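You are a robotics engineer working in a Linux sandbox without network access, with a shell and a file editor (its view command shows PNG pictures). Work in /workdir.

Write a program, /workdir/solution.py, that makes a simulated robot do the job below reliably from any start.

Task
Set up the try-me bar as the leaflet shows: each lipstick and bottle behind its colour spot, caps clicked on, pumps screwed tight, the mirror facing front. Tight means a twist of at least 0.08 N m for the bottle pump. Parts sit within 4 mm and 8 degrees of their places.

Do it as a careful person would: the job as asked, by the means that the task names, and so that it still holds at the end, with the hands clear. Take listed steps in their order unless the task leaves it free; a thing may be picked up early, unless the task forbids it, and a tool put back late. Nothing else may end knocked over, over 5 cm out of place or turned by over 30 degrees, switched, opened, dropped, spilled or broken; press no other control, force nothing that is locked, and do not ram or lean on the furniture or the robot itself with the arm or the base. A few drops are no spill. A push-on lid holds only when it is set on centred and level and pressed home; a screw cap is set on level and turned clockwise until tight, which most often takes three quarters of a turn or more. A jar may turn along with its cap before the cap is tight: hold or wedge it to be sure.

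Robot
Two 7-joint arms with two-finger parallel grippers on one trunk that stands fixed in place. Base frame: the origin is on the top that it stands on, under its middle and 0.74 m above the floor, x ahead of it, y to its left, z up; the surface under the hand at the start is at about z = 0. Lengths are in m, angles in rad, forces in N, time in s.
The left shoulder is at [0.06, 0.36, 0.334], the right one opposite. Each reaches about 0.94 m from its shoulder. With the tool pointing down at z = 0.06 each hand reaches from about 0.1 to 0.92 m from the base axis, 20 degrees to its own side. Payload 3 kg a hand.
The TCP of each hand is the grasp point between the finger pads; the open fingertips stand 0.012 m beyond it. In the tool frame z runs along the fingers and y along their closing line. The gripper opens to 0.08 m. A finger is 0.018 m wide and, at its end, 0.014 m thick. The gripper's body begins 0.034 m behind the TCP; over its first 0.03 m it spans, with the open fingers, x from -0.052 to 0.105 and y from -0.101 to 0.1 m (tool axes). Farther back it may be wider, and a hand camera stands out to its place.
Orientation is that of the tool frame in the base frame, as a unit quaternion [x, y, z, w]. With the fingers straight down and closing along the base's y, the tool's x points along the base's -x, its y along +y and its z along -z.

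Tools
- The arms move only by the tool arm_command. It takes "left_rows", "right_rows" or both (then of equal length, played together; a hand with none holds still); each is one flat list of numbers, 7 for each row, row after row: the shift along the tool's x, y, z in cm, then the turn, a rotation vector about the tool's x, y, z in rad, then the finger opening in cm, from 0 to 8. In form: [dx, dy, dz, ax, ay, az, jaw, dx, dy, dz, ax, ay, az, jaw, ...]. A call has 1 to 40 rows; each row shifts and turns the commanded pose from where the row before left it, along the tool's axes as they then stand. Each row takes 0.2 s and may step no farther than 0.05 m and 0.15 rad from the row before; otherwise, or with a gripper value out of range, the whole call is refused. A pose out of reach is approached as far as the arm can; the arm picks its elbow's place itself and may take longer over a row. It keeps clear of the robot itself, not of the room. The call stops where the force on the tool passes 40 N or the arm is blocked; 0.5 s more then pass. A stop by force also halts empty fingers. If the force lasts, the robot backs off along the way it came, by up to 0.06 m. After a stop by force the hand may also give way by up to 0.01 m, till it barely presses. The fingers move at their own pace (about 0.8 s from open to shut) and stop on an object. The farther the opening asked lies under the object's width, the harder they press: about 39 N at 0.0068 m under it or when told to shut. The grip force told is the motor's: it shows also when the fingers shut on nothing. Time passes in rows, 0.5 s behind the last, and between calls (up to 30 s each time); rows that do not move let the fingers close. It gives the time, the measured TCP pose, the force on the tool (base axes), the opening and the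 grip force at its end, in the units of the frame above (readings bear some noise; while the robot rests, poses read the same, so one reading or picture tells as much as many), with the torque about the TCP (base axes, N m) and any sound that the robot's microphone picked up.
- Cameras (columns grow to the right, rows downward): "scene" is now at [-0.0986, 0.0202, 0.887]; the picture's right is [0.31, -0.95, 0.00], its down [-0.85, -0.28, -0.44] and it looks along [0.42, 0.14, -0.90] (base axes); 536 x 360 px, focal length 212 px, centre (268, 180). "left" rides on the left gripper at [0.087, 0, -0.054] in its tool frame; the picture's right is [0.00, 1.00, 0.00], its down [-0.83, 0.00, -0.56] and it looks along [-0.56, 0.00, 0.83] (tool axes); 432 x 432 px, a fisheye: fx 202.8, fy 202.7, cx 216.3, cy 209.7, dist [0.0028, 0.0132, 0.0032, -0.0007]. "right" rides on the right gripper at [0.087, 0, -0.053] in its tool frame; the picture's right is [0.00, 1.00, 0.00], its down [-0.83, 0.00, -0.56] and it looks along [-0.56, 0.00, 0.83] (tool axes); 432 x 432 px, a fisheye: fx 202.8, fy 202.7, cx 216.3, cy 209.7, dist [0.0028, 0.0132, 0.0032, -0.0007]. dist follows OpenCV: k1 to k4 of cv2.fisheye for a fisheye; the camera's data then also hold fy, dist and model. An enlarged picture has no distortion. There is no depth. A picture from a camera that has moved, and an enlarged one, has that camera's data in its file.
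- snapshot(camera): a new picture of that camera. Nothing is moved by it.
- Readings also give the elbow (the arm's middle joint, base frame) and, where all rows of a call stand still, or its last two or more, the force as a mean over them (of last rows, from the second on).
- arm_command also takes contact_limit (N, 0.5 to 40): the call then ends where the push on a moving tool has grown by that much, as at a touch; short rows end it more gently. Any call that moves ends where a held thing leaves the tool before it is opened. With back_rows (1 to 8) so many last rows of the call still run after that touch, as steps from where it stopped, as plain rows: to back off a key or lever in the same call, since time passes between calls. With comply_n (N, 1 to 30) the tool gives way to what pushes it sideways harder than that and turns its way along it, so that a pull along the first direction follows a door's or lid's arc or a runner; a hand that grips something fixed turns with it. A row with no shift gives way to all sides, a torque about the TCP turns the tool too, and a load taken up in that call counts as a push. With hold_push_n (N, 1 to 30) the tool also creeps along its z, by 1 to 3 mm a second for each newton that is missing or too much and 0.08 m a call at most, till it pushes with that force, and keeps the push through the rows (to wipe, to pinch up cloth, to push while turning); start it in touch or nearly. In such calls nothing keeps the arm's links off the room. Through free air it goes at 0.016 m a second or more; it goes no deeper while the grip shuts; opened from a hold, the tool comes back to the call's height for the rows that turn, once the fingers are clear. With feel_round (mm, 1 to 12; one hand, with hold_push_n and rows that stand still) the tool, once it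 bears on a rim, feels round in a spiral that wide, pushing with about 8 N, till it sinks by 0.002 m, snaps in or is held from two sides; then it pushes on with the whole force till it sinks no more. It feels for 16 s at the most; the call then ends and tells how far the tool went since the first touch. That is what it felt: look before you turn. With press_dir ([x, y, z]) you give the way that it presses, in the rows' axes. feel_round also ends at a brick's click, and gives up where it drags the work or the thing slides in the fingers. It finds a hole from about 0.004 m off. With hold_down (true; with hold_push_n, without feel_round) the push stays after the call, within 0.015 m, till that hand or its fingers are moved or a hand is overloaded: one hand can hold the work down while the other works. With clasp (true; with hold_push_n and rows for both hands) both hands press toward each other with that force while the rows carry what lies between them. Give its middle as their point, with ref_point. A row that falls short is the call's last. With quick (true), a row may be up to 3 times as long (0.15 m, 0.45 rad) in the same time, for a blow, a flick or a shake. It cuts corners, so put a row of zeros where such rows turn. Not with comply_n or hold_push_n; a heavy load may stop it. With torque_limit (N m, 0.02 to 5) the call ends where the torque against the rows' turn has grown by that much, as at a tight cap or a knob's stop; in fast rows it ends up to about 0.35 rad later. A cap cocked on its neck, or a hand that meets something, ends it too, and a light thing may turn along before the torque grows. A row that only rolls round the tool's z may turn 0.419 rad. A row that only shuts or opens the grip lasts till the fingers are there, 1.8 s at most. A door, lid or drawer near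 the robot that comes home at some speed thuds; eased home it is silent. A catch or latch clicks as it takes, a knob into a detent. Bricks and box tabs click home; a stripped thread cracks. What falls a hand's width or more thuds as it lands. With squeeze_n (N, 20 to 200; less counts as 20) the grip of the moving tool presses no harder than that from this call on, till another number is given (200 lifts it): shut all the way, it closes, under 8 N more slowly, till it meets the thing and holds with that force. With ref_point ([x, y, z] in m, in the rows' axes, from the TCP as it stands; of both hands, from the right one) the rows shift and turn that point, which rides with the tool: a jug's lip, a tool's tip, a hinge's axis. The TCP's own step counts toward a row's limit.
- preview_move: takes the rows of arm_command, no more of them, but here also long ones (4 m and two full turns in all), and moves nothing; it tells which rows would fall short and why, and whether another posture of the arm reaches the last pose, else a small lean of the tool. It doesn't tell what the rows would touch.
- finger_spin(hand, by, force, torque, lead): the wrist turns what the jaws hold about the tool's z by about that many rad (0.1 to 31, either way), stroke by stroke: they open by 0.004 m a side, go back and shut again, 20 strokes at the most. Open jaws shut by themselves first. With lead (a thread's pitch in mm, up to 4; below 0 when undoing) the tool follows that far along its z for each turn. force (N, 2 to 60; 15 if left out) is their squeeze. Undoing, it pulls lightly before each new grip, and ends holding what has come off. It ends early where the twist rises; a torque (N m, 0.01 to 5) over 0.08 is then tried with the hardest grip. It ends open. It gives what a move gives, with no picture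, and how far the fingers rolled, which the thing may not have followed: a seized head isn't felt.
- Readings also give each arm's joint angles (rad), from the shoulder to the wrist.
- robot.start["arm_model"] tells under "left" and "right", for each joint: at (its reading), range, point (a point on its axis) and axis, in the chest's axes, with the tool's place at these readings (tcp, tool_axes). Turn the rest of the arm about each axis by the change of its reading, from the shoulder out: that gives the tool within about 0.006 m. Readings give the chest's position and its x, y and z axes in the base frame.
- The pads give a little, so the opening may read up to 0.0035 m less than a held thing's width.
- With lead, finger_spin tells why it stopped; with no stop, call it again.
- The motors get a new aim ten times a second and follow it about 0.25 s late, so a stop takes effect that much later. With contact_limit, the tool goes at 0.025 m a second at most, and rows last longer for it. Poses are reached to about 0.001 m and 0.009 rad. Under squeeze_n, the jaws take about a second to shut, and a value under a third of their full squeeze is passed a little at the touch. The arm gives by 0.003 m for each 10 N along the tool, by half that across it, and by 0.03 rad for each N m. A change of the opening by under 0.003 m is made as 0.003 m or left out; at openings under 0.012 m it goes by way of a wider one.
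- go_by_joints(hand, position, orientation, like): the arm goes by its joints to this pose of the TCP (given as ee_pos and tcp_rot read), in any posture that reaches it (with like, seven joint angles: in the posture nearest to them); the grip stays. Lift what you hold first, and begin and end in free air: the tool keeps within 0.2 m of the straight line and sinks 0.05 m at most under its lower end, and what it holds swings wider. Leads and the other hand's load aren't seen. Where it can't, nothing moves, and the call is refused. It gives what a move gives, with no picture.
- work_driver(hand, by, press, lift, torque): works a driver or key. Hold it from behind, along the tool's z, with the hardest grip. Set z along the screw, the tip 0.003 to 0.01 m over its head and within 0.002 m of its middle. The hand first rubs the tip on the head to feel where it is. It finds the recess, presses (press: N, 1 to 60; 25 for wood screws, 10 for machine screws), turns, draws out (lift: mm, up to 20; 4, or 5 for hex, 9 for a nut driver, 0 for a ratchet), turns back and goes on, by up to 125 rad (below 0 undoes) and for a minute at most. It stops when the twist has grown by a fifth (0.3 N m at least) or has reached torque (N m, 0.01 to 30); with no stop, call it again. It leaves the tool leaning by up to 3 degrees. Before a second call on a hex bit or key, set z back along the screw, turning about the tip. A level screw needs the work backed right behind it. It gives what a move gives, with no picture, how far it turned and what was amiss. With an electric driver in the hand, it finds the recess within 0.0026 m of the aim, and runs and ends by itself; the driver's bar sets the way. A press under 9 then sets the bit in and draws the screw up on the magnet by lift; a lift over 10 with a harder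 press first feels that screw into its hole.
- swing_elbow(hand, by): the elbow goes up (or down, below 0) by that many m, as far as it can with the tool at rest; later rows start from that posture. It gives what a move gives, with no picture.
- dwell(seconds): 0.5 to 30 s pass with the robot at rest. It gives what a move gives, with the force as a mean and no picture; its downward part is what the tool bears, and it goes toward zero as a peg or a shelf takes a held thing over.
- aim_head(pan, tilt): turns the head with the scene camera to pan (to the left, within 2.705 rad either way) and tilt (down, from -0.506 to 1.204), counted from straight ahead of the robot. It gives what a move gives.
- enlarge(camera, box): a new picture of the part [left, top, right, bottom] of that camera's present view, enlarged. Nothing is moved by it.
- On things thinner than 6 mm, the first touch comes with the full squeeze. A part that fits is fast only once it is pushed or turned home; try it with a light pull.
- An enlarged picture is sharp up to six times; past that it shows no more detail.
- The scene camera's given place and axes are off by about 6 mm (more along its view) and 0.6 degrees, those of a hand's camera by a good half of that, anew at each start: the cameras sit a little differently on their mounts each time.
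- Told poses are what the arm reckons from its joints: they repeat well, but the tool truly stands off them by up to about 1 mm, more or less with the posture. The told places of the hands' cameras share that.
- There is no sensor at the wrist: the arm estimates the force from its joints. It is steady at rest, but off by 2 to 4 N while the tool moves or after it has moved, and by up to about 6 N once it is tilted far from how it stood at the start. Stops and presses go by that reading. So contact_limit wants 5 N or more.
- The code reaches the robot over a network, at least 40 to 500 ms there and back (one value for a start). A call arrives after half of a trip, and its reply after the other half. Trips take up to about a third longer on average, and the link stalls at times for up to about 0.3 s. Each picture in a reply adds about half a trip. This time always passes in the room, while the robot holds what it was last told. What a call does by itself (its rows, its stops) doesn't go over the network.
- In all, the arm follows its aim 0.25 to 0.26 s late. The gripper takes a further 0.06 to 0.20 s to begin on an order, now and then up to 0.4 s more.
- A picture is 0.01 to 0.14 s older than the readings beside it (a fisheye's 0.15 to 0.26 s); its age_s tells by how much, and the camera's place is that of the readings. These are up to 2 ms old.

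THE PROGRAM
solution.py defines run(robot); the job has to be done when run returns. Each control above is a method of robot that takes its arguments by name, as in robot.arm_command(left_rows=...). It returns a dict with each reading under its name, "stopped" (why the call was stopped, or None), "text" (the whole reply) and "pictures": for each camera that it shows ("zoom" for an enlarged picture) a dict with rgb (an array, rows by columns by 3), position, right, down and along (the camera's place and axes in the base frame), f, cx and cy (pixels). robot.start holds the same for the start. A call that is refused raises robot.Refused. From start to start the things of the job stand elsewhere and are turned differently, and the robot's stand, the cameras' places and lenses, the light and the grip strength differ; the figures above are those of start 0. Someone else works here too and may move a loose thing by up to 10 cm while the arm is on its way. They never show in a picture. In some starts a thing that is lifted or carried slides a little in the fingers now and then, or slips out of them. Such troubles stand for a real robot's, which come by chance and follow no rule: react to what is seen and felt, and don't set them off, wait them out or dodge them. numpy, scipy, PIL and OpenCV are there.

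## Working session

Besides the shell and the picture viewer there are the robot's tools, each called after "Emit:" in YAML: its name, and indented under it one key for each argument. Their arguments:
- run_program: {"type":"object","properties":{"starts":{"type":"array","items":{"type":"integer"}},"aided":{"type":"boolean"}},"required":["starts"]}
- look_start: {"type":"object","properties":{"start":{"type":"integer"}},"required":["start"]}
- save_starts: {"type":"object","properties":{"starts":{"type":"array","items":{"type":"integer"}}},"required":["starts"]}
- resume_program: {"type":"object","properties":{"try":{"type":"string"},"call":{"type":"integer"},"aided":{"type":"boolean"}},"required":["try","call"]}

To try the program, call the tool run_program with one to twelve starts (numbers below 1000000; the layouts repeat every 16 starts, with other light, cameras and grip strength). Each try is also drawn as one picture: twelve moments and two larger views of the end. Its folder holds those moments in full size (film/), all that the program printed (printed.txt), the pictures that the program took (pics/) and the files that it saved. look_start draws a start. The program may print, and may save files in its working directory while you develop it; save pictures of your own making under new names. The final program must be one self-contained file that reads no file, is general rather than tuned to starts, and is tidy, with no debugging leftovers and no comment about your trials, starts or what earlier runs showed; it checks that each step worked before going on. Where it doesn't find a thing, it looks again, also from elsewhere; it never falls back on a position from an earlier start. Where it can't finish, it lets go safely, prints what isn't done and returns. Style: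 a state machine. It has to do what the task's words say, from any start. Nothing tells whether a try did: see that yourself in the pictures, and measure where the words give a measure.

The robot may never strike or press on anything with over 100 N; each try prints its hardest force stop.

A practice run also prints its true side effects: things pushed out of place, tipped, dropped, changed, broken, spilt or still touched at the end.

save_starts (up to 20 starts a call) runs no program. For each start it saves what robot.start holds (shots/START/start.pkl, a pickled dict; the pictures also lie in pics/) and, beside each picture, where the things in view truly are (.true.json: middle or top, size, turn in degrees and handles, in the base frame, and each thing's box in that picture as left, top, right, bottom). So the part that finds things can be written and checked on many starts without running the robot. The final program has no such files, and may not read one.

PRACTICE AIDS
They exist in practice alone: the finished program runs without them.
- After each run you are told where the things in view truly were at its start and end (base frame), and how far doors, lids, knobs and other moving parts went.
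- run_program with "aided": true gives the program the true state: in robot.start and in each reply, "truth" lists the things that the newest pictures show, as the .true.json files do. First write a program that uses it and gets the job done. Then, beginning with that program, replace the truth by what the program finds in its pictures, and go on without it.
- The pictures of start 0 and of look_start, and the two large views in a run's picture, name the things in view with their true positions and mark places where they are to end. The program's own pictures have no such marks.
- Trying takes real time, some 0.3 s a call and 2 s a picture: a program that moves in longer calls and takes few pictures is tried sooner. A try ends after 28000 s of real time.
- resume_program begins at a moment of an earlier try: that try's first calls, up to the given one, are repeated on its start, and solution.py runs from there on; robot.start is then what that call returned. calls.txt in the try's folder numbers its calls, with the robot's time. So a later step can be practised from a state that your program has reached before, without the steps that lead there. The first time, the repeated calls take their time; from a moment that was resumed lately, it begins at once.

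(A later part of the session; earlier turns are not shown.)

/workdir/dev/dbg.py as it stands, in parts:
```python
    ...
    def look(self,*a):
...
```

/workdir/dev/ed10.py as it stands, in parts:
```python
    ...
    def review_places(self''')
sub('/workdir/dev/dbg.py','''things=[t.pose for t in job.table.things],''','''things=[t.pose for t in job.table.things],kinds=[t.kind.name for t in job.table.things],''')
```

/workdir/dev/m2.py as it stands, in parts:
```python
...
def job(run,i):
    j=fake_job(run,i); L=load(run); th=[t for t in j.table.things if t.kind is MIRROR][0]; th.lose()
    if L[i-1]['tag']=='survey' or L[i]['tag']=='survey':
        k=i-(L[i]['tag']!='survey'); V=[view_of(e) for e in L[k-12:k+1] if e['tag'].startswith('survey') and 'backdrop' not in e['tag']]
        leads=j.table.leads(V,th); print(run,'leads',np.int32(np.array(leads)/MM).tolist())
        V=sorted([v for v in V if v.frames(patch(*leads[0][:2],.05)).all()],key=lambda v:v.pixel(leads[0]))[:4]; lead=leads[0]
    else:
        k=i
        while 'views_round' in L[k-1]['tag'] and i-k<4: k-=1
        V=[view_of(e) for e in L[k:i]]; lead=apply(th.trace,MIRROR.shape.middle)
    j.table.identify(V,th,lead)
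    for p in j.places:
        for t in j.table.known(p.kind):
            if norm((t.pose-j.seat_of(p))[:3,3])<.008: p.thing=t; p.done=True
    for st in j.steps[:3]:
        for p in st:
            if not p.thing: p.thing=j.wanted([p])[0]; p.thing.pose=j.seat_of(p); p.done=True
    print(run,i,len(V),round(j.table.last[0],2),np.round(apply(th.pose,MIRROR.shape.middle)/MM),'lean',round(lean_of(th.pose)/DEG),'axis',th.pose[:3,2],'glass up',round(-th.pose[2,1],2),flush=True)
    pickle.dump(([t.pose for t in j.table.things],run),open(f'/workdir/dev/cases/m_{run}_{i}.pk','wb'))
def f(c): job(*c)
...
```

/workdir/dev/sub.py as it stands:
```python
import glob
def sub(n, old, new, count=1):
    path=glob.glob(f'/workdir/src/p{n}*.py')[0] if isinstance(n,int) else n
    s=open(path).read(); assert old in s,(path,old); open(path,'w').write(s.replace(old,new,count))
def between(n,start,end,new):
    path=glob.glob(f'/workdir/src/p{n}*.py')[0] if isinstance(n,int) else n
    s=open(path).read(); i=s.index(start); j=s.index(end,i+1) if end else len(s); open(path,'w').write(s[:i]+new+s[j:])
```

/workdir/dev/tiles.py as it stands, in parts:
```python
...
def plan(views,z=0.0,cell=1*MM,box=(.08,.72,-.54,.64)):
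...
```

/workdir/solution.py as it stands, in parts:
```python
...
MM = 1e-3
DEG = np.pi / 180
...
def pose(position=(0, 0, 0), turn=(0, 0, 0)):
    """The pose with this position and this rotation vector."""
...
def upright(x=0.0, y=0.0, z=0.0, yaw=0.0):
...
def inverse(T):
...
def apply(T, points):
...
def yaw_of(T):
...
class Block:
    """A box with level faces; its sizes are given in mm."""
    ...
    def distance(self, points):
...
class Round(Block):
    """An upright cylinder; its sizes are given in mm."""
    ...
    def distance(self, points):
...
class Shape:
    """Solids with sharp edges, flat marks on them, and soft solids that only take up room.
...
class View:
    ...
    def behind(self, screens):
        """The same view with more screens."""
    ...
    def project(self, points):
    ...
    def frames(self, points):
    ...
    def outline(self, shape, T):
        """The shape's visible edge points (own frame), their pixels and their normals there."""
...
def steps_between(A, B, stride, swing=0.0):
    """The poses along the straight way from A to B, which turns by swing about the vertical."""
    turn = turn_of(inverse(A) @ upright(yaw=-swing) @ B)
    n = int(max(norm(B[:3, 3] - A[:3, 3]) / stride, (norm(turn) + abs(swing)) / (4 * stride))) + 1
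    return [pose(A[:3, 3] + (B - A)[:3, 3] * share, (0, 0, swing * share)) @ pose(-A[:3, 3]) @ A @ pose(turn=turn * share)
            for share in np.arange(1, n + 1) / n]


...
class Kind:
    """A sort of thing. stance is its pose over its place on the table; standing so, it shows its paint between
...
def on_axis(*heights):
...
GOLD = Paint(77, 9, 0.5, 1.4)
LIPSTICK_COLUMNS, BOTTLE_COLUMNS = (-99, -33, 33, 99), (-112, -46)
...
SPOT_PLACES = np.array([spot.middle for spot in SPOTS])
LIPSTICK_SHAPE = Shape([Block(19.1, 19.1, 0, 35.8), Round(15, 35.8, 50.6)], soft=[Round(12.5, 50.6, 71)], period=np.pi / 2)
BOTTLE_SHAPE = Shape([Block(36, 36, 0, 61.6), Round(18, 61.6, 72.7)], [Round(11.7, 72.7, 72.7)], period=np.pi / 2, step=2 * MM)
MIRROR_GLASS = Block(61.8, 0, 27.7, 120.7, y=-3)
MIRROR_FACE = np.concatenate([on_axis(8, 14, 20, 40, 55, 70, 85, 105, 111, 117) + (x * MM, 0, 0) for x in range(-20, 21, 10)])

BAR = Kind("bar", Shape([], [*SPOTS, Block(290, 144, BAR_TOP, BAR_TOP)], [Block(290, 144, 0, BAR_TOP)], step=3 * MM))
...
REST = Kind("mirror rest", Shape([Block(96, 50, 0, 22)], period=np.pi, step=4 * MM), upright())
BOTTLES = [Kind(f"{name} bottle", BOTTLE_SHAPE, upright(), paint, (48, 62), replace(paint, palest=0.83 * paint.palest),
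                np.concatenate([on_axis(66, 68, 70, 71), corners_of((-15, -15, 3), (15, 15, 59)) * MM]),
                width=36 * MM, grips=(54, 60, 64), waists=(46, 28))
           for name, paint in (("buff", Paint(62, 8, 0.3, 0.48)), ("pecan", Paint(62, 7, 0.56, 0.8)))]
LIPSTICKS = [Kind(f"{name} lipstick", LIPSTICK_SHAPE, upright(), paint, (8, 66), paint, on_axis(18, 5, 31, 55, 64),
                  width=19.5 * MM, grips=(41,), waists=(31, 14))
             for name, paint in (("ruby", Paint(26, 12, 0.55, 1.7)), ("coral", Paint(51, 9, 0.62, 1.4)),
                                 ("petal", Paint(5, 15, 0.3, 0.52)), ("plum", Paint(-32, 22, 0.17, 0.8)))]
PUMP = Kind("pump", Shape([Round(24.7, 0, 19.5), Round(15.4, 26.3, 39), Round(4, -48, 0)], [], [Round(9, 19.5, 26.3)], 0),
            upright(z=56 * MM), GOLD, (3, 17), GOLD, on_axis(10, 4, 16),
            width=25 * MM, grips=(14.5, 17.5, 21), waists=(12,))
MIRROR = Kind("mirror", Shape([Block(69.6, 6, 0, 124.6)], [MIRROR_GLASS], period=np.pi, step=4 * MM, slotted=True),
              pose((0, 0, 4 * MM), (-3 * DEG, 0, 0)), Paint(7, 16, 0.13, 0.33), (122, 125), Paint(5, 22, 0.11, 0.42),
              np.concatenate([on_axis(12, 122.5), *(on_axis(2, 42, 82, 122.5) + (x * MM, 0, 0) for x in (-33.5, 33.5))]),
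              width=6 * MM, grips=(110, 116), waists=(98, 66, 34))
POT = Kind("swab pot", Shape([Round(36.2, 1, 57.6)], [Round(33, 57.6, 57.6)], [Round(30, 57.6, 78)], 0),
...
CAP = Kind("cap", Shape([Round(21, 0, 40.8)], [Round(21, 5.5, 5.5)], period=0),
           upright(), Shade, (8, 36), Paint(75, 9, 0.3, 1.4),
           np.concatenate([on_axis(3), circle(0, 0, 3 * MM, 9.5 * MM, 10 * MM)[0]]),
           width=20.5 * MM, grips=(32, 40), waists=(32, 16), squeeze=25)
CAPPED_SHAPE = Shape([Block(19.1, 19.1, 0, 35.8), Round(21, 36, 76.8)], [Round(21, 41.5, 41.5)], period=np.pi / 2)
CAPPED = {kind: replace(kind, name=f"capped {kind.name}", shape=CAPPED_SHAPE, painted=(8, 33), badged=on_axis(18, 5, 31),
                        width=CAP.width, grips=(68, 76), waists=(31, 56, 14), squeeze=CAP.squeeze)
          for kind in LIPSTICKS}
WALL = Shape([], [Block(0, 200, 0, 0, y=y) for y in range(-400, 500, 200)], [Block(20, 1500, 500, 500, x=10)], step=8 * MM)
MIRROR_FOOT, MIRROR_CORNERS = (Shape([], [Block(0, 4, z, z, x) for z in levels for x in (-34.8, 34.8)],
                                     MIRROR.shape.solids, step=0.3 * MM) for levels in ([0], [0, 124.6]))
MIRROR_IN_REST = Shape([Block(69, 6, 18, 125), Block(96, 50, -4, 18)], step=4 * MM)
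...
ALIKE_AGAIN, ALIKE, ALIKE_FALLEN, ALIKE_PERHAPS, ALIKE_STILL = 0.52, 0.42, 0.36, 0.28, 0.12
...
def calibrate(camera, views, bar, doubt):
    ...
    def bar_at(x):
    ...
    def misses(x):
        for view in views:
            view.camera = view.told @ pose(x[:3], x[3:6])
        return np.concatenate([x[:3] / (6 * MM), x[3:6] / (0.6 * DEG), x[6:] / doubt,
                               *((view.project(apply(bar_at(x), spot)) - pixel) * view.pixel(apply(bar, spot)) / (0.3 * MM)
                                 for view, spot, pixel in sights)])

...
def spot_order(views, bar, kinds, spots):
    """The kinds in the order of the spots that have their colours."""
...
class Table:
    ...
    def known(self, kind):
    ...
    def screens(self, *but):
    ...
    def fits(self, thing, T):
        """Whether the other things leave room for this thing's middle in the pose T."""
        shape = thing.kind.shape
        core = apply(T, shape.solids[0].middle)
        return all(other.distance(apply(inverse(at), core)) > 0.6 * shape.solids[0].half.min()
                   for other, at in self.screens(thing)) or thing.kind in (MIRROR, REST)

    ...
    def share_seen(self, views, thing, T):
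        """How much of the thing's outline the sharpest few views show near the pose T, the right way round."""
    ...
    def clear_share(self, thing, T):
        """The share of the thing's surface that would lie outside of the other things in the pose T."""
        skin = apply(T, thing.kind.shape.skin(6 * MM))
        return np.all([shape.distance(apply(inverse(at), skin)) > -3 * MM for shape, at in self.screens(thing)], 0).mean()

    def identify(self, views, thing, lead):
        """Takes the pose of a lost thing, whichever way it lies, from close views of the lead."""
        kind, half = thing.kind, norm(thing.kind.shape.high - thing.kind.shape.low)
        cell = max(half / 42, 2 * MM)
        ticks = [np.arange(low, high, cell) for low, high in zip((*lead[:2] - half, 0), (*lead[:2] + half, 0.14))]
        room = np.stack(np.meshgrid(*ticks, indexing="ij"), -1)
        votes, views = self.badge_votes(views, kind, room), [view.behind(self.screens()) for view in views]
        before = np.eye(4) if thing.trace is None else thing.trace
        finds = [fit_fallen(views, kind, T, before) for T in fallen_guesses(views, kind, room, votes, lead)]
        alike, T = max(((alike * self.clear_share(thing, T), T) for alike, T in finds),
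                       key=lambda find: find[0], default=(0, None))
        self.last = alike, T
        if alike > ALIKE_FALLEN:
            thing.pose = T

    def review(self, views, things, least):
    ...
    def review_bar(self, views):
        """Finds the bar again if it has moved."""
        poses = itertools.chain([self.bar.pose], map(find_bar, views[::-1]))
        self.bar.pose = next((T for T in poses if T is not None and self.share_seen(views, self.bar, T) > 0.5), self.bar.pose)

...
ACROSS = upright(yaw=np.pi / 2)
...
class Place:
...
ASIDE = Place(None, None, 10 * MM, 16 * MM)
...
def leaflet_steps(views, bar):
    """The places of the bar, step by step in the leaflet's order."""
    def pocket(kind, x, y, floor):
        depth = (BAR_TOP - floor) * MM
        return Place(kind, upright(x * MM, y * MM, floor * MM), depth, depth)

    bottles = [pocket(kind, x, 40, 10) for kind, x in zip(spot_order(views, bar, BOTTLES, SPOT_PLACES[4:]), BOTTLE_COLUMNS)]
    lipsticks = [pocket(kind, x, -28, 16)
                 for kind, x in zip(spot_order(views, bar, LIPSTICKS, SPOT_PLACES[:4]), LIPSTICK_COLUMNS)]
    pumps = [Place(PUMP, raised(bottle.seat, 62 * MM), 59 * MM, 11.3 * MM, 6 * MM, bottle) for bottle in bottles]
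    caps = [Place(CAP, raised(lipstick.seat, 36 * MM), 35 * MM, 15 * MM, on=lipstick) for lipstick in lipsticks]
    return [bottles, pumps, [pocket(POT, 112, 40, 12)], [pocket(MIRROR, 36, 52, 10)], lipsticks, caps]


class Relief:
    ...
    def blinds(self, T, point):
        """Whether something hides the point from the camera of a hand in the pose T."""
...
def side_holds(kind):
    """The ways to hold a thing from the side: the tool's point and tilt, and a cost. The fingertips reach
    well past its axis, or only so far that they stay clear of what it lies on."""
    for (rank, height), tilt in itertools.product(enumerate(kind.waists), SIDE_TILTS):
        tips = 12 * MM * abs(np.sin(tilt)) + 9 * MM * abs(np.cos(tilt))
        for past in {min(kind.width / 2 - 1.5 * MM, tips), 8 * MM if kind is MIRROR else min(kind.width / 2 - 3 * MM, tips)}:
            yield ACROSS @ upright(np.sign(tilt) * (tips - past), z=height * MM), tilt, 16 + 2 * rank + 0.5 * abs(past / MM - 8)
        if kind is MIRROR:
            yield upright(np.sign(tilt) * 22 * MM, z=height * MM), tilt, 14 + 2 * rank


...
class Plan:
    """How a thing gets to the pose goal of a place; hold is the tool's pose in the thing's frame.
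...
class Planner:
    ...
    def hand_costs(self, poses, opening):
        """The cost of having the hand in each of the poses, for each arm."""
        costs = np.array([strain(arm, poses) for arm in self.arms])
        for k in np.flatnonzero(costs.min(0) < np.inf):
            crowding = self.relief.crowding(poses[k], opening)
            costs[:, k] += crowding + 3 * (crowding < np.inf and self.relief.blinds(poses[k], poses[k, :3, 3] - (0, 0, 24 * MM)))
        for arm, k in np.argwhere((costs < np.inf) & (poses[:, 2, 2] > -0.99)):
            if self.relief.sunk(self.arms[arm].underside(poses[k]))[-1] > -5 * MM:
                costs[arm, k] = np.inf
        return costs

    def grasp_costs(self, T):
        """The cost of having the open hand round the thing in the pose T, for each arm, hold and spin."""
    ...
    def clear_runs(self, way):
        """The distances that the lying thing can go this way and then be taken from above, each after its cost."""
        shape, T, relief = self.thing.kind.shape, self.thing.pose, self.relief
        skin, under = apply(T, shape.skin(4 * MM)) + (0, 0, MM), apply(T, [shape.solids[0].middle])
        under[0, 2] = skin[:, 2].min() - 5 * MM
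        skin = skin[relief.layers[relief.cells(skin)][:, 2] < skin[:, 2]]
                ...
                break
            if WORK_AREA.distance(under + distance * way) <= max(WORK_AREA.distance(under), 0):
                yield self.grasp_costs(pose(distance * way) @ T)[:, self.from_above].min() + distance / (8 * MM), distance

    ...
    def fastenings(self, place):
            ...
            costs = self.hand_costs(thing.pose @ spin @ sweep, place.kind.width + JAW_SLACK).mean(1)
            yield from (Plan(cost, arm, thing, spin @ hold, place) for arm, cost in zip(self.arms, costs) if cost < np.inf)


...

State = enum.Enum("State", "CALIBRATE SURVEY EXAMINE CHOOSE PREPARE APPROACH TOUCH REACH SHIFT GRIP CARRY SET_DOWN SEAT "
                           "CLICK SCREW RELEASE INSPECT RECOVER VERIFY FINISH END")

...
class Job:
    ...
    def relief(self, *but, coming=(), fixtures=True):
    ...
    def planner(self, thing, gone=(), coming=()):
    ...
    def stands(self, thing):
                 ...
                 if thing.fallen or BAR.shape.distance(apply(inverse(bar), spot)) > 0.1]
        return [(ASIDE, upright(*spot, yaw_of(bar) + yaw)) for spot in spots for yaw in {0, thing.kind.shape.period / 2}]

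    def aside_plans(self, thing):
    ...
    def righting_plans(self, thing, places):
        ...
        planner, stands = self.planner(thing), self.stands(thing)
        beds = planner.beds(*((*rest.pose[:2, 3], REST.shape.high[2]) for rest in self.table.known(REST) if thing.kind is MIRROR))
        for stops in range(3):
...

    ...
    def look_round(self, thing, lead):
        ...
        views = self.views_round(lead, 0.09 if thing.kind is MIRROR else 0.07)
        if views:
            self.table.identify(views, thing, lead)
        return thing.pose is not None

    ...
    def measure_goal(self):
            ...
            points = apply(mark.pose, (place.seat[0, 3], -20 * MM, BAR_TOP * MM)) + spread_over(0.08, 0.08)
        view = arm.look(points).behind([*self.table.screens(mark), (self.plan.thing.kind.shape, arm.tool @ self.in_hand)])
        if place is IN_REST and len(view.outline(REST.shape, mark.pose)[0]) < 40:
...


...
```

```bash
cd /workdir/dev; cat > /tmp/t1.py <<'E'
import sys; sys.path.insert(0,'/workdir/dev')
from sub import *
sub(3,'''    return [pose(A[:3, 3] + (B - A)[:3, 3] * share, (0, 0, swing * share)) @ pose(-A[:3, 3]) @ A @ pose(turn=turn * share)
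            for share in np.arange(1, n + 1) / n]''','''    start, shift = A[:3, 3], (B - A)[:3, 3]
    return [pose(start + shift * share, (0, 0, swing * share)) @ pose(-start) @ A @ pose(turn=turn * share)
            for share in np.arange(1, n + 1) / n]''')
sub(4,'''LIPSTICK_SHAPE = Shape([Block(19.1, 19.1, 0, 35.8), Round(15, 35.8, 50.6)], soft=[Round(12.5, 50.6, 71)], period=np.pi / 2)
BOTTLE_SHAPE = Shape([Block(36, 36, 0, 61.6), Round(18, 61.6, 72.7)], [Round(11.7, 72.7, 72.7)], period=np.pi / 2, step=2 * MM)
''','''LIPSTICK_SHAPE = Shape([Block(19.1, 19.1, 0, 35.8), Round(15, 35.8, 50.6)], soft=[Round(12.5, 50.6, 71)],
                       period=np.pi / 2)
BOTTLE_SHAPE = Shape([Block(36, 36, 0, 61.6), Round(18, 61.6, 72.7)], [Round(11.7, 72.7, 72.7)],
                     period=np.pi / 2, step=2 * MM)
''')
sub(4,'''MIRROR_FACE = np.concatenate([on_axis(8, 14, 20, 40, 55, 70, 85, 105, 111, 117) + (x * MM, 0, 0) for x in range(-20, 21, 10)])''',
'''MIRROR_FACE = np.array([(x, 0, z) for x in range(-20, 21, 10) for z in (8, 14, 20, 40, 55, 70, 85, 105, 111, 117)]) * MM''')
sub(4,'''PUMP = Kind("pump", Shape([Round(24.7, 0, 19.5), Round(15.4, 26.3, 39), Round(4, -48, 0)], [], [Round(9, 19.5, 26.3)], 0),
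            upright(z=56 * MM), GOLD, (3, 17), GOLD, on_axis(10, 4, 16),''','''PUMP = Kind("pump", PUMP_SHAPE, upright(z=56 * MM), GOLD, (3, 17), GOLD, on_axis(10, 4, 16),''')
sub(4,'''MIRROR_GLASS = ''','''PUMP_SHAPE = Shape([Round(24.7, 0, 19.5), Round(15.4, 26.3, 39), Round(4, -48, 0)], soft=[Round(9, 19.5, 26.3)],
                   period=0)
MIRROR_GLASS = ''')
sub(4,'''              np.concatenate([on_axis(12, 122.5), *(on_axis(2, 42, 82, 122.5) + (x * MM, 0, 0) for x in (-33.5, 33.5))]),
              width=6 * MM, grips=(110, 116), waists=(98, 66, 34))''','''              np.concatenate([on_axis(12, 122.5), MIRROR_SIDES]), width=6 * MM, grips=(110, 116), waists=(98, 66, 34))''')
sub(4,'''MIRROR_FACE = ''','''MIRROR_SIDES = np.array([(x, 0, z) for x in (-33.5, 33.5) for z in (2, 42, 82, 122.5)]) * MM
MIRROR_FACE = ''')
sub(4,'''CAPPED = {kind: replace(kind, name=f"capped {kind.name}", shape=CAPPED_SHAPE, painted=(8, 33), badged=on_axis(18, 5, 31),
                        width=CAP.width, grips=(68, 76), waists=(31, 56, 14), squeeze=CAP.squeeze)
          for kind in LIPSTICKS}
WALL = Shape([], [Block(0, 200, 0, 0, y=y) for y in range(-400, 500, 200)], [Block(20, 1500, 500, 500, x=10)], step=8 * MM)''',
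'''CAPPED = {kind: replace(kind, name=f"capped {kind.name}", shape=CAPPED_SHAPE, painted=(8, 33),
                        badged=on_axis(18, 5, 31), width=CAP.width, grips=(68, 76), waists=(31, 56, 14),
                        squeeze=CAP.squeeze)
          for kind in LIPSTICKS}
WALL = Shape([], [Block(0, 200, 0, 0, y=y) for y in range(-400, 500, 200)], [Block(20, 1500, 500, 500, x=10)],
             step=8 * MM)''')
sub(5,'''        return np.concatenate([x[:3] / (6 * MM), x[3:6] / (0.6 * DEG), x[6:] / doubt,
                               *((view.project(apply(bar_at(x), spot)) - pixel) * view.pixel(apply(bar, spot)) / (0.3 * MM)
                                 for view, spot, pixel in sights)])''','''        off = [(view.project(apply(bar_at(x), spot)) - pixel) * view.pixel(apply(bar, spot)) / (0.3 * MM)
               for view, spot, pixel in sights]
        return np.concatenate([x[:3] / (6 * MM), x[3:6] / (0.6 * DEG), x[6:] / doubt, *off])''')
sub(5,'''        shape = thing.kind.shape
        views = [view.behind(self.screens(thing)) for view in views if view.frames(apply(T, shape.corners)).mean() > 0.7]
        views = sorted((view for view in views if len(view.outline(shape, T)[0]) > 25), key=lambda view: view.pixel(T[:3, 3]))
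''','''        shape, screens = thing.kind.shape, self.screens(thing)
        views = [view.behind(screens) for view in views if view.frames(apply(T, shape.corners)).mean() > 0.7]
        views = [view for view in views if len(view.outline(shape, T)[0]) > 25]
        views.sort(key=lambda view: view.pixel(T[:3, 3]))
''')
sub(5,'''        return np.all([shape.distance(apply(inverse(at), skin)) > -3 * MM for shape, at in self.screens(thing)], 0).mean()''',
'''        clear = [shape.distance(apply(inverse(at), skin)) > -3 * MM for shape, at in self.screens(thing)]
        return np.all(clear, 0).mean()''')
sub(5,'''        """Takes the pose of a lost thing, whichever way it lies, from close views of the lead."""''','''        """The likeness and the pose of a lost thing, whichever way it lies, from close views of the lead."""''')
sub(5,'''        alike, T = max(((alike * self.clear_share(thing, T), T) for alike, T in finds),
                       key=lambda find: find[0], default=(0, None))
        self.last = alike, T
        if alike > ALIKE_FALLEN:
            thing.pose = T
''','''        return max(((alike * self.clear_share(thing, T), T) for alike, T in finds),
                   key=lambda find: find[0], default=(0, None))
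''')
sub(7,'''        if views:
            self.table.identify(views, thing, lead)
''','''        alike, T = self.table.identify(views, thing, lead) if views else (0, None)
        if alike > ALIKE_FALLEN:
            thing.pose = T
''')
sub(5,'''        self.bar.pose = next((T for T in poses if T is not None and self.share_seen(views, self.bar, T) > 0.5), self.bar.pose)''',
'''        seen = (T for T in poses if T is not None and self.share_seen(views, self.bar, T) > 0.5)
        self.bar.pose = next(seen, self.bar.pose)''')
sub(6,'''    bottles = [pocket(kind, x, 40, 10) for kind, x in zip(spot_order(views, bar, BOTTLES, SPOT_PLACES[4:]), BOTTLE_COLUMNS)]''',
'''    bottles = [pocket(kind, x, 40, 10)
               for kind, x in zip(spot_order(views, bar, BOTTLES, SPOT_PLACES[4:]), BOTTLE_COLUMNS)]''')
sub(6,'''        for past in {min(kind.width / 2 - 1.5 * MM, tips), 8 * MM if kind is MIRROR else min(kind.width / 2 - 3 * MM, tips)}:
            yield ACROSS @ upright(np.sign(tilt) * (tips - past), z=height * MM), tilt, 16 + 2 * rank + 0.5 * abs(past / MM - 8)
''','''        deep, shallow = (min(kind.width / 2 - clear * MM, tips) for clear in (1.5, 3))
        for past in {deep, 8 * MM if kind is MIRROR else shallow}:
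            point = ACROSS @ upright(np.sign(tilt) * (tips - past), z=height * MM)
            yield point, tilt, 16 + 2 * rank + 0.5 * abs(past / MM - 8)
''')
sub(6,'''            costs[:, k] += crowding + 3 * (crowding < np.inf and self.relief.blinds(poses[k], poses[k, :3, 3] - (0, 0, 24 * MM)))''',
'''            blind = crowding < np.inf and self.relief.blinds(poses[k], poses[k, :3, 3] - (0, 0, 24 * MM))
            costs[:, k] += crowding + 3 * blind''')
sub(6,'''                yield self.grasp_costs(pose(distance * way) @ T)[:, self.from_above].min() + distance / (8 * MM), distance''',
'''                grasp = self.grasp_costs(pose(distance * way) @ T)[:, self.from_above].min()
                yield grasp + distance / (8 * MM), distance''')
sub(6,'''            yield from (Plan(cost, arm, thing, spin @ hold, place) for arm, cost in zip(self.arms, costs) if cost < np.inf)''',
'''            yield from (Plan(cost, arm, thing, spin @ hold, place)
                        for arm, cost in zip(self.arms, costs) if cost < np.inf)''')
sub(7,'''State = enum.Enum("State", "CALIBRATE SURVEY EXAMINE CHOOSE PREPARE APPROACH TOUCH REACH SHIFT GRIP CARRY SET_DOWN SEAT "
                           "CLICK SCREW RELEASE INSPECT RECOVER VERIFY FINISH END")''','''State = enum.Enum("State", "CALIBRATE SURVEY EXAMINE CHOOSE PREPARE APPROACH TOUCH REACH SHIFT GRIP CARRY SET_DOWN "
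                           "SEAT CLICK SCREW RELEASE INSPECT RECOVER VERIFY FINISH END")''')
sub(7,'''        return [(ASIDE, upright(*spot, yaw_of(bar) + yaw)) for spot in spots for yaw in {0, thing.kind.shape.period / 2}]''',
'''        return [(ASIDE, upright(*spot, yaw_of(bar) + yaw))
                for spot in spots for yaw in {0, thing.kind.shape.period / 2}]''')
sub(7,'''        beds = planner.beds(*((*rest.pose[:2, 3], REST.shape.high[2]) for rest in self.table.known(REST) if thing.kind is MIRROR))''',
'''        rests = self.table.known(REST) if thing.kind is MIRROR else []
        beds = planner.beds(*((*rest.pose[:2, 3], REST.shape.high[2]) for rest in rests))''')
sub(7,'''        view = arm.look(points).behind([*self.table.screens(mark), (self.plan.thing.kind.shape, arm.tool @ self.in_hand)])''',
'''        load = self.plan.thing.kind.shape, arm.tool @ self.in_hand
        view = arm.look(points).behind([*self.table.screens(mark), load])''')
s=open('/workdir/dev/dbg.py').read().replace('t.last','r'); open('/workdir/dev/dbg.py','w').write(s)
E
python3 /tmp/t1.py; cd ..; awk 'length>120 {print FILENAME": "FNR": "length}' src/p*.py; grep -l "\.last" dev/*.py; cat src/p*.py > solution.py; python3 -c "import solution"; rm -rf __pycache__; wc solution.py; df -h /workdir | tail -1; du -sh runs
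```

```text
dev/ed1.py
dev/ed2.py
dev/fall.py
dev/idf.py
dev/m2.py
  2088  13185 105749 solution.py
/dev/vda        252G   13G   69G  16% /
12G	runs
```

Emit:
run_program:
  starts: [200,201,202,203,204,205,206,207,208,209]

```text
start 200: the program ran to its end; ended at 1617 s after 688 calls; force stops 0; side effects: none; picture: runs/032_start200/film.png
truly, at the start (base frame, m): try-me bar middle [0.391, 0.019, 0.016], turned -87.0 degrees; ruby tester lipstick middle [0.435, 0.333, 0.035], turned -43.0 degrees; coral tester lipstick middle [0.339, 0.219, 0.035], turned -108.0 degrees; petal tester lipstick middle [0.446, 0.216, 0.035], turned -60.0 degrees; plum tester lipstick middle [0.247, 0.215, 0.035], turned -66.0 degrees; buff tester bottle middle [0.407, -0.254, 0.037], turned -88.0 degrees; pecan tester bottle middle [0.41, -0.195, 0.037], turned -61.0 degrees; tester mirror middle [0.307, 0.444, 0.067], turned -68.0 degrees; swab pot middle [0.506, -0.217, 0.039], turned 93.0 degrees; lipstick cap middle [0.198, 0.107, 0.021], turned 113.0 degrees; lipstick cap middle [0.2, -0.005, 0.021], turned 118.0 degrees; lipstick cap middle [0.246, 0.064, 0.021], turned -1.0 degrees; lipstick cap middle [0.243, -0.132, 0.021], turned 121.0 degrees; bottle pump middle [0.283, -0.199, 0.052], turned -64.0 degrees; bottle pump middle [0.311, -0.257, 0.052], turned -64.0 degrees; try-me bar leaflet middle [0.606, 0.051, 0.133], turned -87.0 degrees
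truly, at the end (base frame, m): try-me bar middle [0.391, 0.019, 0.016], turned -87.0 degrees; ruby tester lipstick middle [0.357, 0.117, 0.051], turned 3.0 degrees; coral tester lipstick middle [0.361, 0.05, 0.051], turned -87.0 degrees; petal tester lipstick middle [0.365, -0.015, 0.051], turned -86.0 degrees; plum tester lipstick middle [0.369, -0.082, 0.051], turned 93.0 degrees; buff tester bottle middle [0.424, 0.133, 0.047], turned -86.0 degrees; pecan tester bottle middle [0.428, 0.067, 0.047], turned -176.0 degrees; tester mirror middle [0.442, -0.013, 0.073], turned -87.0 degrees; swab pot middle [0.437, -0.09, 0.051], turned 82.0 degrees; lipstick cap middle [0.365, -0.015, 0.073], turned -20.0 degrees; lipstick cap middle [0.369, -0.082, 0.073], turned -15.0 degrees; lipstick cap middle [0.357, 0.117, 0.073], turned 0.0 degrees; lipstick cap middle [0.361, 0.05, 0.073], turned 135.0 degrees; bottle pump middle [0.424, 0.133, 0.068], turned 38.0 degrees; bottle pump middle [0.428, 0.067, 0.068], turned 172.0 degrees
reach: the cap is not where it should be
The try-me bar is set up.

start 201: the program ran to its end; ended at 1233 s after 611 calls; force stops 0; side effects: none; picture: runs/032_start201/film.png
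truly, at the start (base frame, m): try-me bar middle [0.348, -0.021, 0.016], turned -112.0 degrees; ruby tester lipstick middle [0.463, 0.182, 0.035], turned -105.0 degrees; coral tester lipstick middle [0.188, 0.167, 0.035], turned -126.0 degrees; petal tester lipstick middle [0.301, 0.236, 0.035], turned 13.0 degrees; plum tester lipstick middle [0.364, 0.215, 0.035], turned -58.0 degrees; buff tester bottle middle [0.441, -0.337, 0.037], turned -131.0 degrees; pecan tester bottle middle [0.356, -0.251, 0.037], turned -74.0 degrees; tester mirror middle [0.375, 0.389, 0.067], turned -82.0 degrees; swab pot middle [0.449, -0.241, 0.039], turned 87.0 degrees; lipstick cap middle [0.108, -0.036, 0.021], turned 66.0 degrees; lipstick cap middle [0.172, -0.093, 0.021], turned 99.0 degrees; lipstick cap middle [0.194, 0.033, 0.021], turned 169.0 degrees; lipstick cap middle [0.167, -0.015, 0.021], turned 136.0 degrees; bottle pump middle [0.283, -0.265, 0.052], turned -93.0 degrees; bottle pump middle [0.28, -0.329, 0.052], turned -93.0 degrees; try-me bar leaflet middle [0.592, -0.046, 0.133], turned -90.0 degrees
truly, at the end (base frame, m): try-me bar middle [0.348, -0.021, 0.016], turned -112.0 degrees; ruby tester lipstick middle [0.358, 0.081, 0.051], turned 69.0 degrees; coral tester lipstick middle [0.334, 0.02, 0.051], turned 68.0 degrees; petal tester lipstick middle [0.31, -0.041, 0.051], turned 158.0 degrees; plum tester lipstick middle [0.286, -0.102, 0.051], turned -111.0 degrees; buff tester bottle middle [0.427, 0.068, 0.047], turned -110.0 degrees; pecan tester bottle middle [0.403, 0.007, 0.047], turned -110.0 degrees; tester mirror middle [0.383, -0.074, 0.073], turned -112.0 degrees; swab pot middle [0.344, -0.14, 0.051], turned 21.0 degrees; lipstick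 cap middle [0.286, -0.102, 0.073], turned -46.0 degrees; lipstick cap middle [0.334, 0.02, 0.073], turned -62.0 degrees; lipstick cap middle [0.358, 0.081, 0.073], turned -66.0 degrees; lipstick cap middle [0.31, -0.041, 0.073], turned -93.0 degrees; bottle pump middle [0.427, 0.068, 0.068], turned 10.0 degrees; bottle pump middle [0.403, 0.007, 0.068], turned 25.0 degrees
The try-me bar is set up.

start 202: the program ran to its end; ended at 1231 s after 630 calls; force stops 0; side effects: none; picture: runs/032_start202/film.png
truly, at the start (base frame, m): try-me bar middle [0.357, 0.045, 0.016], turned -85.0 degrees; ruby tester lipstick middle [0.385, 0.309, 0.035], turned -37.0 degrees; coral tester lipstick middle [0.426, 0.302, 0.035], turned -175.0 degrees; petal tester lipstick middle [0.31, 0.247, 0.035], turned -80.0 degrees; plum tester lipstick middle [0.224, 0.338, 0.035], turned -109.0 degrees; buff tester bottle middle [0.437, -0.307, 0.037], turned -79.0 degrees; pecan tester bottle middle [0.431, -0.215, 0.037], turned -91.0 degrees; tester mirror middle [0.348, 0.471, 0.067], turned -74.0 degrees; swab pot middle [0.522, -0.199, 0.039], turned 108.0 degrees; lipstick cap middle [0.181, 0.102, 0.021], turned 80.0 degrees; lipstick cap middle [0.197, -0.036, 0.021], turned -32.0 degrees; lipstick cap middle [0.2, 0.038, 0.021], turned 70.0 degrees; bottle pump middle [0.342, -0.188, 0.052], turned -112.0 degrees; bottle pump middle [0.318, -0.247, 0.052], turned -112.0 degrees; try-me bar leaflet middle [0.57, 0.078, 0.133], turned -86.0 degrees; broad security case middle [0.445, -0.39, 0.038], turned -86.0 degrees
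truly, at the end (base frame, m): try-me bar middle [0.357, 0.045, 0.016], turned -85.0 degrees; ruby tester lipstick middle [0.32, 0.141, 0.051], turned 5.0 degrees; coral tester lipstick middle [0.327, 0.075, 0.051], turned -175.0 degrees; petal tester lipstick middle [0.332, 0.01, 0.051], turned -85.0 degrees; plum tester lipstick middle [0.338, -0.055, 0.051], turned -175.0 degrees; buff tester bottle middle [0.387, 0.16, 0.047], turned -83.0 degrees; pecan tester bottle middle [0.393, 0.095, 0.047], turned 96.0 degrees; tester mirror middle [0.412, 0.013, 0.073], turned -86.0 degrees; swab pot middle [0.407, -0.063, 0.051], turned 68.0 degrees; lipstick cap middle [0.332, 0.01, 0.073], turned 22.0 degrees; lipstick cap middle [0.338, -0.055, 0.073], turned 106.0 degrees; lipstick cap middle [0.327, 0.075, 0.073], turned -61.0 degrees; lipstick cap middle [0.32, 0.141, 0.073], turned -75.0 degrees; bottle pump middle [0.393, 0.095, 0.068], turned 171.0 degrees; bottle pump middle [0.387, 0.16, 0.068], turned 33.0 degrees
The try-me bar is set up.

start 203: the program ran to its end; ended at 1566 s after 697 calls; force stops 0; side effects: none; picture: runs/032_start203/film.png
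truly, at the start (base frame, m): try-me bar middle [0.333, 0.006, 0.016], turned -94.0 degrees; ruby tester lipstick middle [0.419, 0.192, 0.035], turned -64.0 degrees; coral tester lipstick middle [0.253, 0.242, 0.035], turned -66.0 degrees; petal tester lipstick middle [0.351, 0.23, 0.035], turned -114.0 degrees; plum tester lipstick middle [0.183, 0.127, 0.035], turned -172.0 degrees; buff tester bottle middle [0.279, -0.22, 0.037], turned 85.0 degrees; pecan tester bottle middle [0.41, -0.184, 0.037], turned -107.0 degrees; tester mirror middle [0.285, 0.406, 0.067], turned -76.0 degrees; swab pot middle [0.455, -0.246, 0.039], turned -117.0 degrees; lipstick cap middle [0.163, 0.024, 0.021], turned 119.0 degrees; lipstick cap middle [0.221, 0.046, 0.021], turned 90.0 degrees; lipstick cap middle [0.162, -0.054, 0.021], turned 107.0 degrees; lipstick cap middle [0.118, -0.076, 0.021], turned 104.0 degrees; bottle pump middle [0.192, -0.18, 0.052], turned -108.0 degrees; bottle pump middle [0.172, -0.241, 0.052], turned -108.0 degrees; try-me bar leaflet middle [0.579, 0.051, 0.133], turned -90.0 degrees
truly, at the end (base frame, m): try-me bar middle [0.333, 0.006, 0.016], turned -94.0 degrees; ruby tester lipstick middle [0.312, 0.106, 0.051], turned 86.0 degrees; coral tester lipstick middle [0.307, 0.041, 0.051], turned 176.0 degrees; petal tester lipstick middle [0.303, -0.025, 0.051], turned 86.0 degrees; plum tester lipstick middle [0.298, -0.09, 0.051], turned -4.0 degrees; buff tester bottle middle [0.381, 0.115, 0.047], turned 177.0 degrees; pecan tester bottle middle [0.376, 0.049, 0.047], turned 87.0 degrees; tester mirror middle [0.382, -0.033, 0.073], turned -94.0 degrees; swab pot middle [0.364, -0.109, 0.051], turned -121.0 degrees; lipstick cap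 middle [0.303, -0.025, 0.073], turned -53.0 degrees; lipstick cap middle [0.307, 0.041, 0.073], turned 86.0 degrees; lipstick cap middle [0.298, -0.09, 0.073], turned 71.0 degrees; lipstick cap middle [0.312, 0.106, 0.073], turned -41.0 degrees; bottle pump middle [0.381, 0.115, 0.068], turned 28.0 degrees; bottle pump middle [0.376, 0.049, 0.068], turned -167.0 degrees
reach: the cap is not where it should be
The try-me bar is set up.

start 204: the program ran to its end; ended at 1289 s after 632 calls; force stops 0; side effects: none; picture: runs/032_start204/film.png
truly, at the start (base frame, m): try-me bar middle [0.369, 0.055, 0.016], turned -85.0 degrees; ruby tester lipstick middle [0.464, 0.237, 0.035], turned -68.0 degrees; coral tester lipstick middle [0.246, 0.227, 0.035], turned -136.0 degrees; petal tester lipstick middle [0.401, 0.272, 0.035], turned -105.0 degrees; plum tester lipstick middle [0.299, 0.264, 0.035], turned -5.0 degrees; buff tester bottle middle [0.344, -0.186, 0.037], turned -101.0 degrees; pecan tester bottle middle [0.419, -0.188, 0.037], turned -89.0 degrees; tester mirror middle [0.477, 0.428, 0.067], turned -93.0 degrees; swab pot middle [0.574, -0.225, 0.039], turned 62.0 degrees; lipstick cap middle [0.228, 0.143, 0.021], turned 116.0 degrees; bottle pump middle [0.227, -0.137, 0.052], turned -109.0 degrees; bottle pump middle [0.206, -0.198, 0.052], turned -109.0 degrees; try-me bar leaflet middle [0.614, 0.063, 0.133], turned -84.0 degrees; mirror rest middle [0.474, 0.428, 0.011], turned -93.0 degrees; broad security case middle [0.445, -0.39, 0.038], turned -86.0 degrees; tall security case middle [0.335, -0.41, 0.054], turned -84.0 degrees
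truly, at the end (base frame, m): try-me bar middle [0.369, 0.055, 0.016], turned -85.0 degrees; ruby tester lipstick middle [0.334, 0.152, 0.051], turned -85.0 degrees; coral tester lipstick middle [0.339, 0.085, 0.051], turned 95.0 degrees; petal tester lipstick middle [0.344, 0.02, 0.051], turned 4.0 degrees; plum tester lipstick middle [0.349, -0.045, 0.051], turned -175.0 degrees; buff tester bottle middle [0.4, 0.17, 0.047], turned -174.0 degrees; pecan tester bottle middle [0.406, 0.104, 0.047], turned -84.0 degrees; tester mirror middle [0.424, 0.023, 0.073], turned -86.0 degrees; swab pot middle [0.418, -0.054, 0.051], turned 36.0 degrees; lipstick cap middle [0.349, -0.045, 0.073], turned 117.0 degrees; lipstick cap middle [0.344, 0.02, 0.073], turned -29.0 degrees; lipstick cap middle [0.339, 0.085, 0.073], turned 157.0 degrees; lipstick cap middle [0.334, 0.152, 0.073], turned 34.0 degrees; bottle pump middle [0.4, 0.17, 0.068], turned 37.0 degrees; bottle pump middle [0.406, 0.104, 0.068], turned -52.0 degrees
The try-me bar is set up.

start 205: the program ran to its end; ended at 1324 s after 700 calls; force stops 0; side effects: none; picture: runs/032_start205/film.png
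truly, at the start (base frame, m): try-me bar middle [0.305, 0.061, 0.016], turned -90.0 degrees; ruby tester lipstick middle [0.345, 0.367, 0.035], turned -94.0 degrees; coral tester lipstick middle [0.302, 0.312, 0.035], turned -129.0 degrees; petal tester lipstick middle [0.423, 0.26, 0.035], turned -86.0 degrees; plum tester lipstick middle [0.229, 0.271, 0.035], turned 61.0 degrees; buff tester bottle middle [0.36, -0.22, 0.037], turned -87.0 degrees; pecan tester bottle middle [0.427, -0.043, 0.037], turned -59.0 degrees; tester mirror middle [0.285, 0.478, 0.067], turned -80.0 degrees; swab pot middle [0.431, -0.157, 0.039], turned 110.0 degrees; lipstick cap middle [0.137, 0.096, 0.021], turned 89.0 degrees; lipstick cap middle [0.195, 0.194, 0.021], turned 75.0 degrees; lipstick cap middle [0.181, 0.085, 0.021], turned 75.0 degrees; lipstick cap middle [0.159, -0.009, 0.021], turned 70.0 degrees; bottle pump middle [0.259, -0.134, 0.052], turned -73.0 degrees; bottle pump middle [0.278, -0.196, 0.052], turned -73.0 degrees; try-me bar leaflet middle [0.588, 0.108, 0.133], turned -92.0 degrees
truly, at the end (base frame, m): try-me bar middle [0.305, 0.061, 0.016], turned -90.0 degrees; ruby tester lipstick middle [0.278, 0.16, 0.051], turned 180.0 degrees; coral tester lipstick middle [0.276, 0.093, 0.051], turned 0.0 degrees; petal tester lipstick middle [0.277, 0.028, 0.051], turned -90.0 degrees; plum tester lipstick middle [0.276, -0.038, 0.051], turned 0.0 degrees; buff tester bottle middle [0.345, 0.172, 0.047], turned -89.0 degrees; pecan tester bottle middle [0.345, 0.106, 0.047], turned -89.0 degrees; tester mirror middle [0.353, 0.025, 0.072], turned -90.0 degrees; swab pot middle [0.344, -0.052, 0.051], turned 111.0 degrees; lipstick cap middle [0.276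, 0.093, 0.073], turned 91.0 degrees; lipstick cap middle [0.276, -0.038, 0.073], turned 71.0 degrees; lipstick cap middle [0.278, 0.16, 0.073], turned 72.0 degrees; lipstick cap middle [0.277, 0.028, 0.073], turned -68.0 degrees; bottle pump middle [0.345, 0.106, 0.068], turned 33.0 degrees; bottle pump middle [0.345, 0.172, 0.068], turned 136.0 degrees; shipping label middle [0.17, 0.74, 0.075], turned -90.0 degrees
The try-me bar is set up.

start 206: the program ran to its end; ended at 1294 s after 671 calls; force stops 0; side effects: none; picture: runs/032_start206/film.png
truly, at the start (base frame, m): try-me bar middle [0.367, 0.017, 0.016], turned -92.0 degrees; ruby tester lipstick middle [0.386, 0.346, 0.035], turned -88.0 degrees; coral tester lipstick middle [0.276, 0.275, 0.035], turned -138.0 degrees; petal tester lipstick middle [0.302, 0.2, 0.035], turned 51.0 degrees; plum tester lipstick middle [0.38, 0.261, 0.035], turned 74.0 degrees; buff tester bottle middle [0.412, -0.261, 0.037], turned -90.0 degrees; pecan tester bottle middle [0.394, -0.172, 0.037], turned -86.0 degrees; tester mirror middle [0.426, 0.443, 0.067], turned -94.0 degrees; swab pot middle [0.523, -0.137, 0.039], turned -84.0 degrees; lipstick cap middle [0.161, 0.082, 0.021], turned -74.0 degrees; lipstick cap middle [0.246, 0.085, 0.021], turned 62.0 degrees; lipstick cap middle [0.247, 0.033, 0.021], turned 74.0 degrees; lipstick cap middle [0.192, -0.063, 0.021], turned 114.0 degrees; bottle pump middle [0.323, -0.178, 0.052], turned -108.0 degrees; bottle pump middle [0.303, -0.239, 0.052], turned -108.0 degrees; try-me bar leaflet middle [0.611, 0.114, 0.133], turned -94.0 degrees
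truly, at the end (base frame, m): try-me bar middle [0.367, 0.017, 0.016], turned -92.0 degrees; ruby tester lipstick middle [0.343, 0.117, 0.051], turned -2.0 degrees; coral tester lipstick middle [0.34, 0.051, 0.051], turned 88.0 degrees; petal tester lipstick middle [0.339, -0.014, 0.051], turned 88.0 degrees; plum tester lipstick middle [0.336, -0.08, 0.051], turned -92.0 degrees; buff tester bottle middle [0.411, 0.128, 0.047], turned 89.0 degrees; pecan tester bottle middle [0.409, 0.062, 0.047], turned 88.0 degrees; tester mirror middle [0.421, -0.021, 0.073], turned -92.0 degrees; swab pot middle [0.404, -0.096, 0.051], turned -175.0 degrees; lipstick cap middle [0.339, -0.014, 0.073], turned -153.0 degrees; lipstick cap middle [0.34, 0.051, 0.073], turned 61.0 degrees; lipstick cap middle [0.343, 0.117, 0.073], turned -98.0 degrees; lipstick cap middle [0.336, -0.08, 0.073], turned -55.0 degrees; bottle pump middle [0.409, 0.062, 0.068], turned 164.0 degrees; bottle pump middle [0.411, 0.128, 0.068], turned 134.0 degrees
reach: the cap is not where it should be
The try-me bar is set up.

start 207: the program ran to its end; ended at 1652 s after 687 calls; force stops 0; side effects: none; picture: runs/032_start207/film.png
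truly, at the start (base frame, m): try-me bar middle [0.327, 0.017, 0.016], turned -92.0 degrees; ruby tester lipstick middle [0.358, 0.317, 0.035], turned -74.0 degrees; coral tester lipstick middle [0.201, 0.173, 0.035], turned -133.0 degrees; petal tester lipstick middle [0.325, 0.191, 0.035], turned -91.0 degrees; plum tester lipstick middle [0.223, 0.234, 0.035], turned -78.0 degrees; buff tester bottle middle [0.512, -0.255, 0.037], turned 33.0 degrees; pecan tester bottle middle [0.37, -0.201, 0.037], turned -50.0 degrees; tester mirror middle [0.281, 0.355, 0.067], turned -97.0 degrees; swab pot middle [0.41, -0.27, 0.039], turned 108.0 degrees; lipstick cap middle [0.116, 0.03, 0.021], turned 82.0 degrees; lipstick cap middle [0.173, 0.064, 0.021], turned 69.0 degrees; lipstick cap middle [0.176, 0.021, 0.021], turned -35.0 degrees; bottle pump middle [0.294, -0.194, 0.052], turned -95.0 degrees; bottle pump middle [0.289, -0.258, 0.052], turned -95.0 degrees; try-me bar leaflet middle [0.526, 0.07, 0.133], turned -87.0 degrees; pump holder middle [0.291, -0.226, 0.028], turned -95.0 degrees
truly, at the end (base frame, m): try-me bar middle [0.327, 0.017, 0.016], turned -92.0 degrees; ruby tester lipstick middle [0.303, 0.117, 0.051], turned 88.0 degrees; coral tester lipstick middle [0.3, 0.052, 0.051], turned -92.0 degrees; petal tester lipstick middle [0.298, -0.015, 0.051], turned -2.0 degrees; plum tester lipstick middle [0.296, -0.08, 0.051], turned 178.0 degrees; buff tester bottle middle [0.37, 0.128, 0.047], turned 0.0 degrees; pecan tester bottle middle [0.369, 0.062, 0.047], turned -1.0 degrees; tester mirror middle [0.379, -0.021, 0.073], turned -91.0 degrees; swab pot middle [0.364, -0.096, 0.051], turned 77.0 degrees; lipstick cap middle [0.303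, 0.117, 0.073], turned 111.0 degrees; lipstick cap middle [0.298, -0.015, 0.073], turned 50.0 degrees; lipstick cap middle [0.3, 0.052, 0.073], turned 80.0 degrees; lipstick cap middle [0.296, -0.08, 0.073], turned 147.0 degrees; bottle pump middle [0.37, 0.128, 0.068], turned 149.0 degrees; bottle pump middle [0.369, 0.062, 0.068], turned 154.0 degrees
reach: the cap is not where it should be
The try-me bar is set up.

start 208: the program ran to its end; ended at 1357 s after 650 calls; force stops 0; side effects: none; picture: runs/032_start208/film.png
truly, at the start (base frame, m): try-me bar middle [0.369, 0.036, 0.016], turned -95.0 degrees; ruby tester lipstick middle [0.454, 0.269, 0.035], turned -114.0 degrees; coral tester lipstick middle [0.334, 0.216, 0.035], turned -17.0 degrees; petal tester lipstick middle [0.386, 0.258, 0.035], turned -124.0 degrees; plum tester lipstick middle [0.253, 0.235, 0.035], turned -99.0 degrees; buff tester bottle middle [0.543, -0.147, 0.037], turned -104.0 degrees; pecan tester bottle middle [0.319, -0.178, 0.037], turned 139.0 degrees; tester mirror middle [0.416, 0.469, 0.067], turned -95.0 degrees; swab pot middle [0.607, -0.157, 0.039], turned 51.0 degrees; lipstick cap middle [0.248, 0.11, 0.021], turned 140.0 degrees; lipstick cap middle [0.215, 0.055, 0.021], turned 85.0 degrees; lipstick cap middle [0.25, -0.03, 0.021], turned 82.0 degrees; bottle pump middle [0.185, -0.155, 0.052], turned -52.0 degrees; bottle pump middle [0.224, -0.206, 0.052], turned -52.0 degrees; try-me bar leaflet middle [0.589, 0.127, 0.133], turned -90.0 degrees; mirror rest middle [0.413, 0.469, 0.011], turned -95.0 degrees
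truly, at the end (base frame, m): try-me bar middle [0.369, 0.036, 0.016], turned -95.0 degrees; ruby tester lipstick middle [0.35, 0.138, 0.051], turned -94.0 degrees; coral tester lipstick middle [0.344, 0.072, 0.051], turned 85.0 degrees; petal tester lipstick middle [0.339, 0.006, 0.051], turned 175.0 degrees; plum tester lipstick middle [0.333, -0.06, 0.051], turned 85.0 degrees; buff tester bottle middle [0.418, 0.144, 0.047], turned -94.0 degrees; pecan tester bottle middle [0.413, 0.079, 0.047], turned -94.0 degrees; tester mirror middle [0.418, -0.004, 0.073], turned -94.0 degrees; swab pot middle [0.4, -0.079, 0.051], turned 31.0 degrees; lipstick cap middle [0.339, 0.006, 0.073], turned 130.0 degrees; lipstick cap middle [0.344, 0.072, 0.073], turned -131.0 degrees; lipstick cap middle [0.333, -0.06, 0.073], turned 74.0 degrees; lipstick cap middle [0.35, 0.138, 0.073], turned -57.0 degrees; bottle pump middle [0.413, 0.079, 0.068], turned -178.0 degrees; bottle pump middle [0.418, 0.144, 0.068], turned 173.0 degrees
The try-me bar is set up.

start 209: the program ran to its end; ended at 1439 s after 649 calls; force stops 0; side effects: none; picture: runs/032_start209/film.png
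truly, at the start (base frame, m): try-me bar middle [0.366, 0.098, 0.016], turned -84.0 degrees; ruby tester lipstick middle [0.382, 0.364, 0.035], turned -84.0 degrees; coral tester lipstick middle [0.287, 0.307, 0.035], turned -119.0 degrees; petal tester lipstick middle [0.391, 0.298, 0.035], turned -73.0 degrees; plum tester lipstick middle [0.259, 0.361, 0.035], turned -73.0 degrees; buff tester bottle middle [0.354, -0.248, 0.037], turned -114.0 degrees; pecan tester bottle middle [0.389, -0.18, 0.037], turned -83.0 degrees; tester mirror middle [0.315, 0.497, 0.067], turned -121.0 degrees; swab pot middle [0.514, -0.15, 0.039], turned 26.0 degrees; lipstick cap middle [0.245, 0.03, 0.021], turned 93.0 degrees; bottle pump middle [0.203, -0.122, 0.052], turned -71.0 degrees; bottle pump middle [0.224, -0.182, 0.052], turned -71.0 degrees; try-me bar leaflet middle [0.595, 0.136, 0.133], turned -96.0 degrees; broad security case middle [0.445, -0.34, 0.038], turned -86.0 degrees; mirror rest middle [0.312, 0.498, 0.011], turned -121.0 degrees; slim security case middle [0.445, -0.445, 0.046], turned -98.0 degrees
truly, at the end (base frame, m): try-me bar middle [0.366, 0.098, 0.016], turned -84.0 degrees; ruby tester lipstick middle [0.328, 0.193, 0.051], turned -84.0 degrees; coral tester lipstick middle [0.335, 0.127, 0.051], turned 96.0 degrees; petal tester lipstick middle [0.342, 0.062, 0.051], turned 6.0 degrees; plum tester lipstick middle [0.349, -0.004, 0.051], turned -84.0 degrees; buff tester bottle middle [0.394, 0.214, 0.047], turned -83.0 degrees; pecan tester bottle middle [0.401, 0.148, 0.047], turned -82.0 degrees; tester mirror middle [0.422, 0.067, 0.073], turned -84.0 degrees; swab pot middle [0.418, -0.01, 0.051], turned -12.0 degrees; lipstick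 cap middle [0.328, 0.193, 0.073], turned 44.0 degrees; lipstick cap middle [0.349, -0.004, 0.073], turned -125.0 degrees; lipstick cap middle [0.342, 0.062, 0.073], turned 96.0 degrees; lipstick cap middle [0.335, 0.127, 0.073], turned -43.0 degrees; bottle pump middle [0.401, 0.148, 0.068], turned 173.0 degrees; bottle pump middle [0.394, 0.214, 0.068], turned 172.0 degrees
The try-me bar is set up.
```

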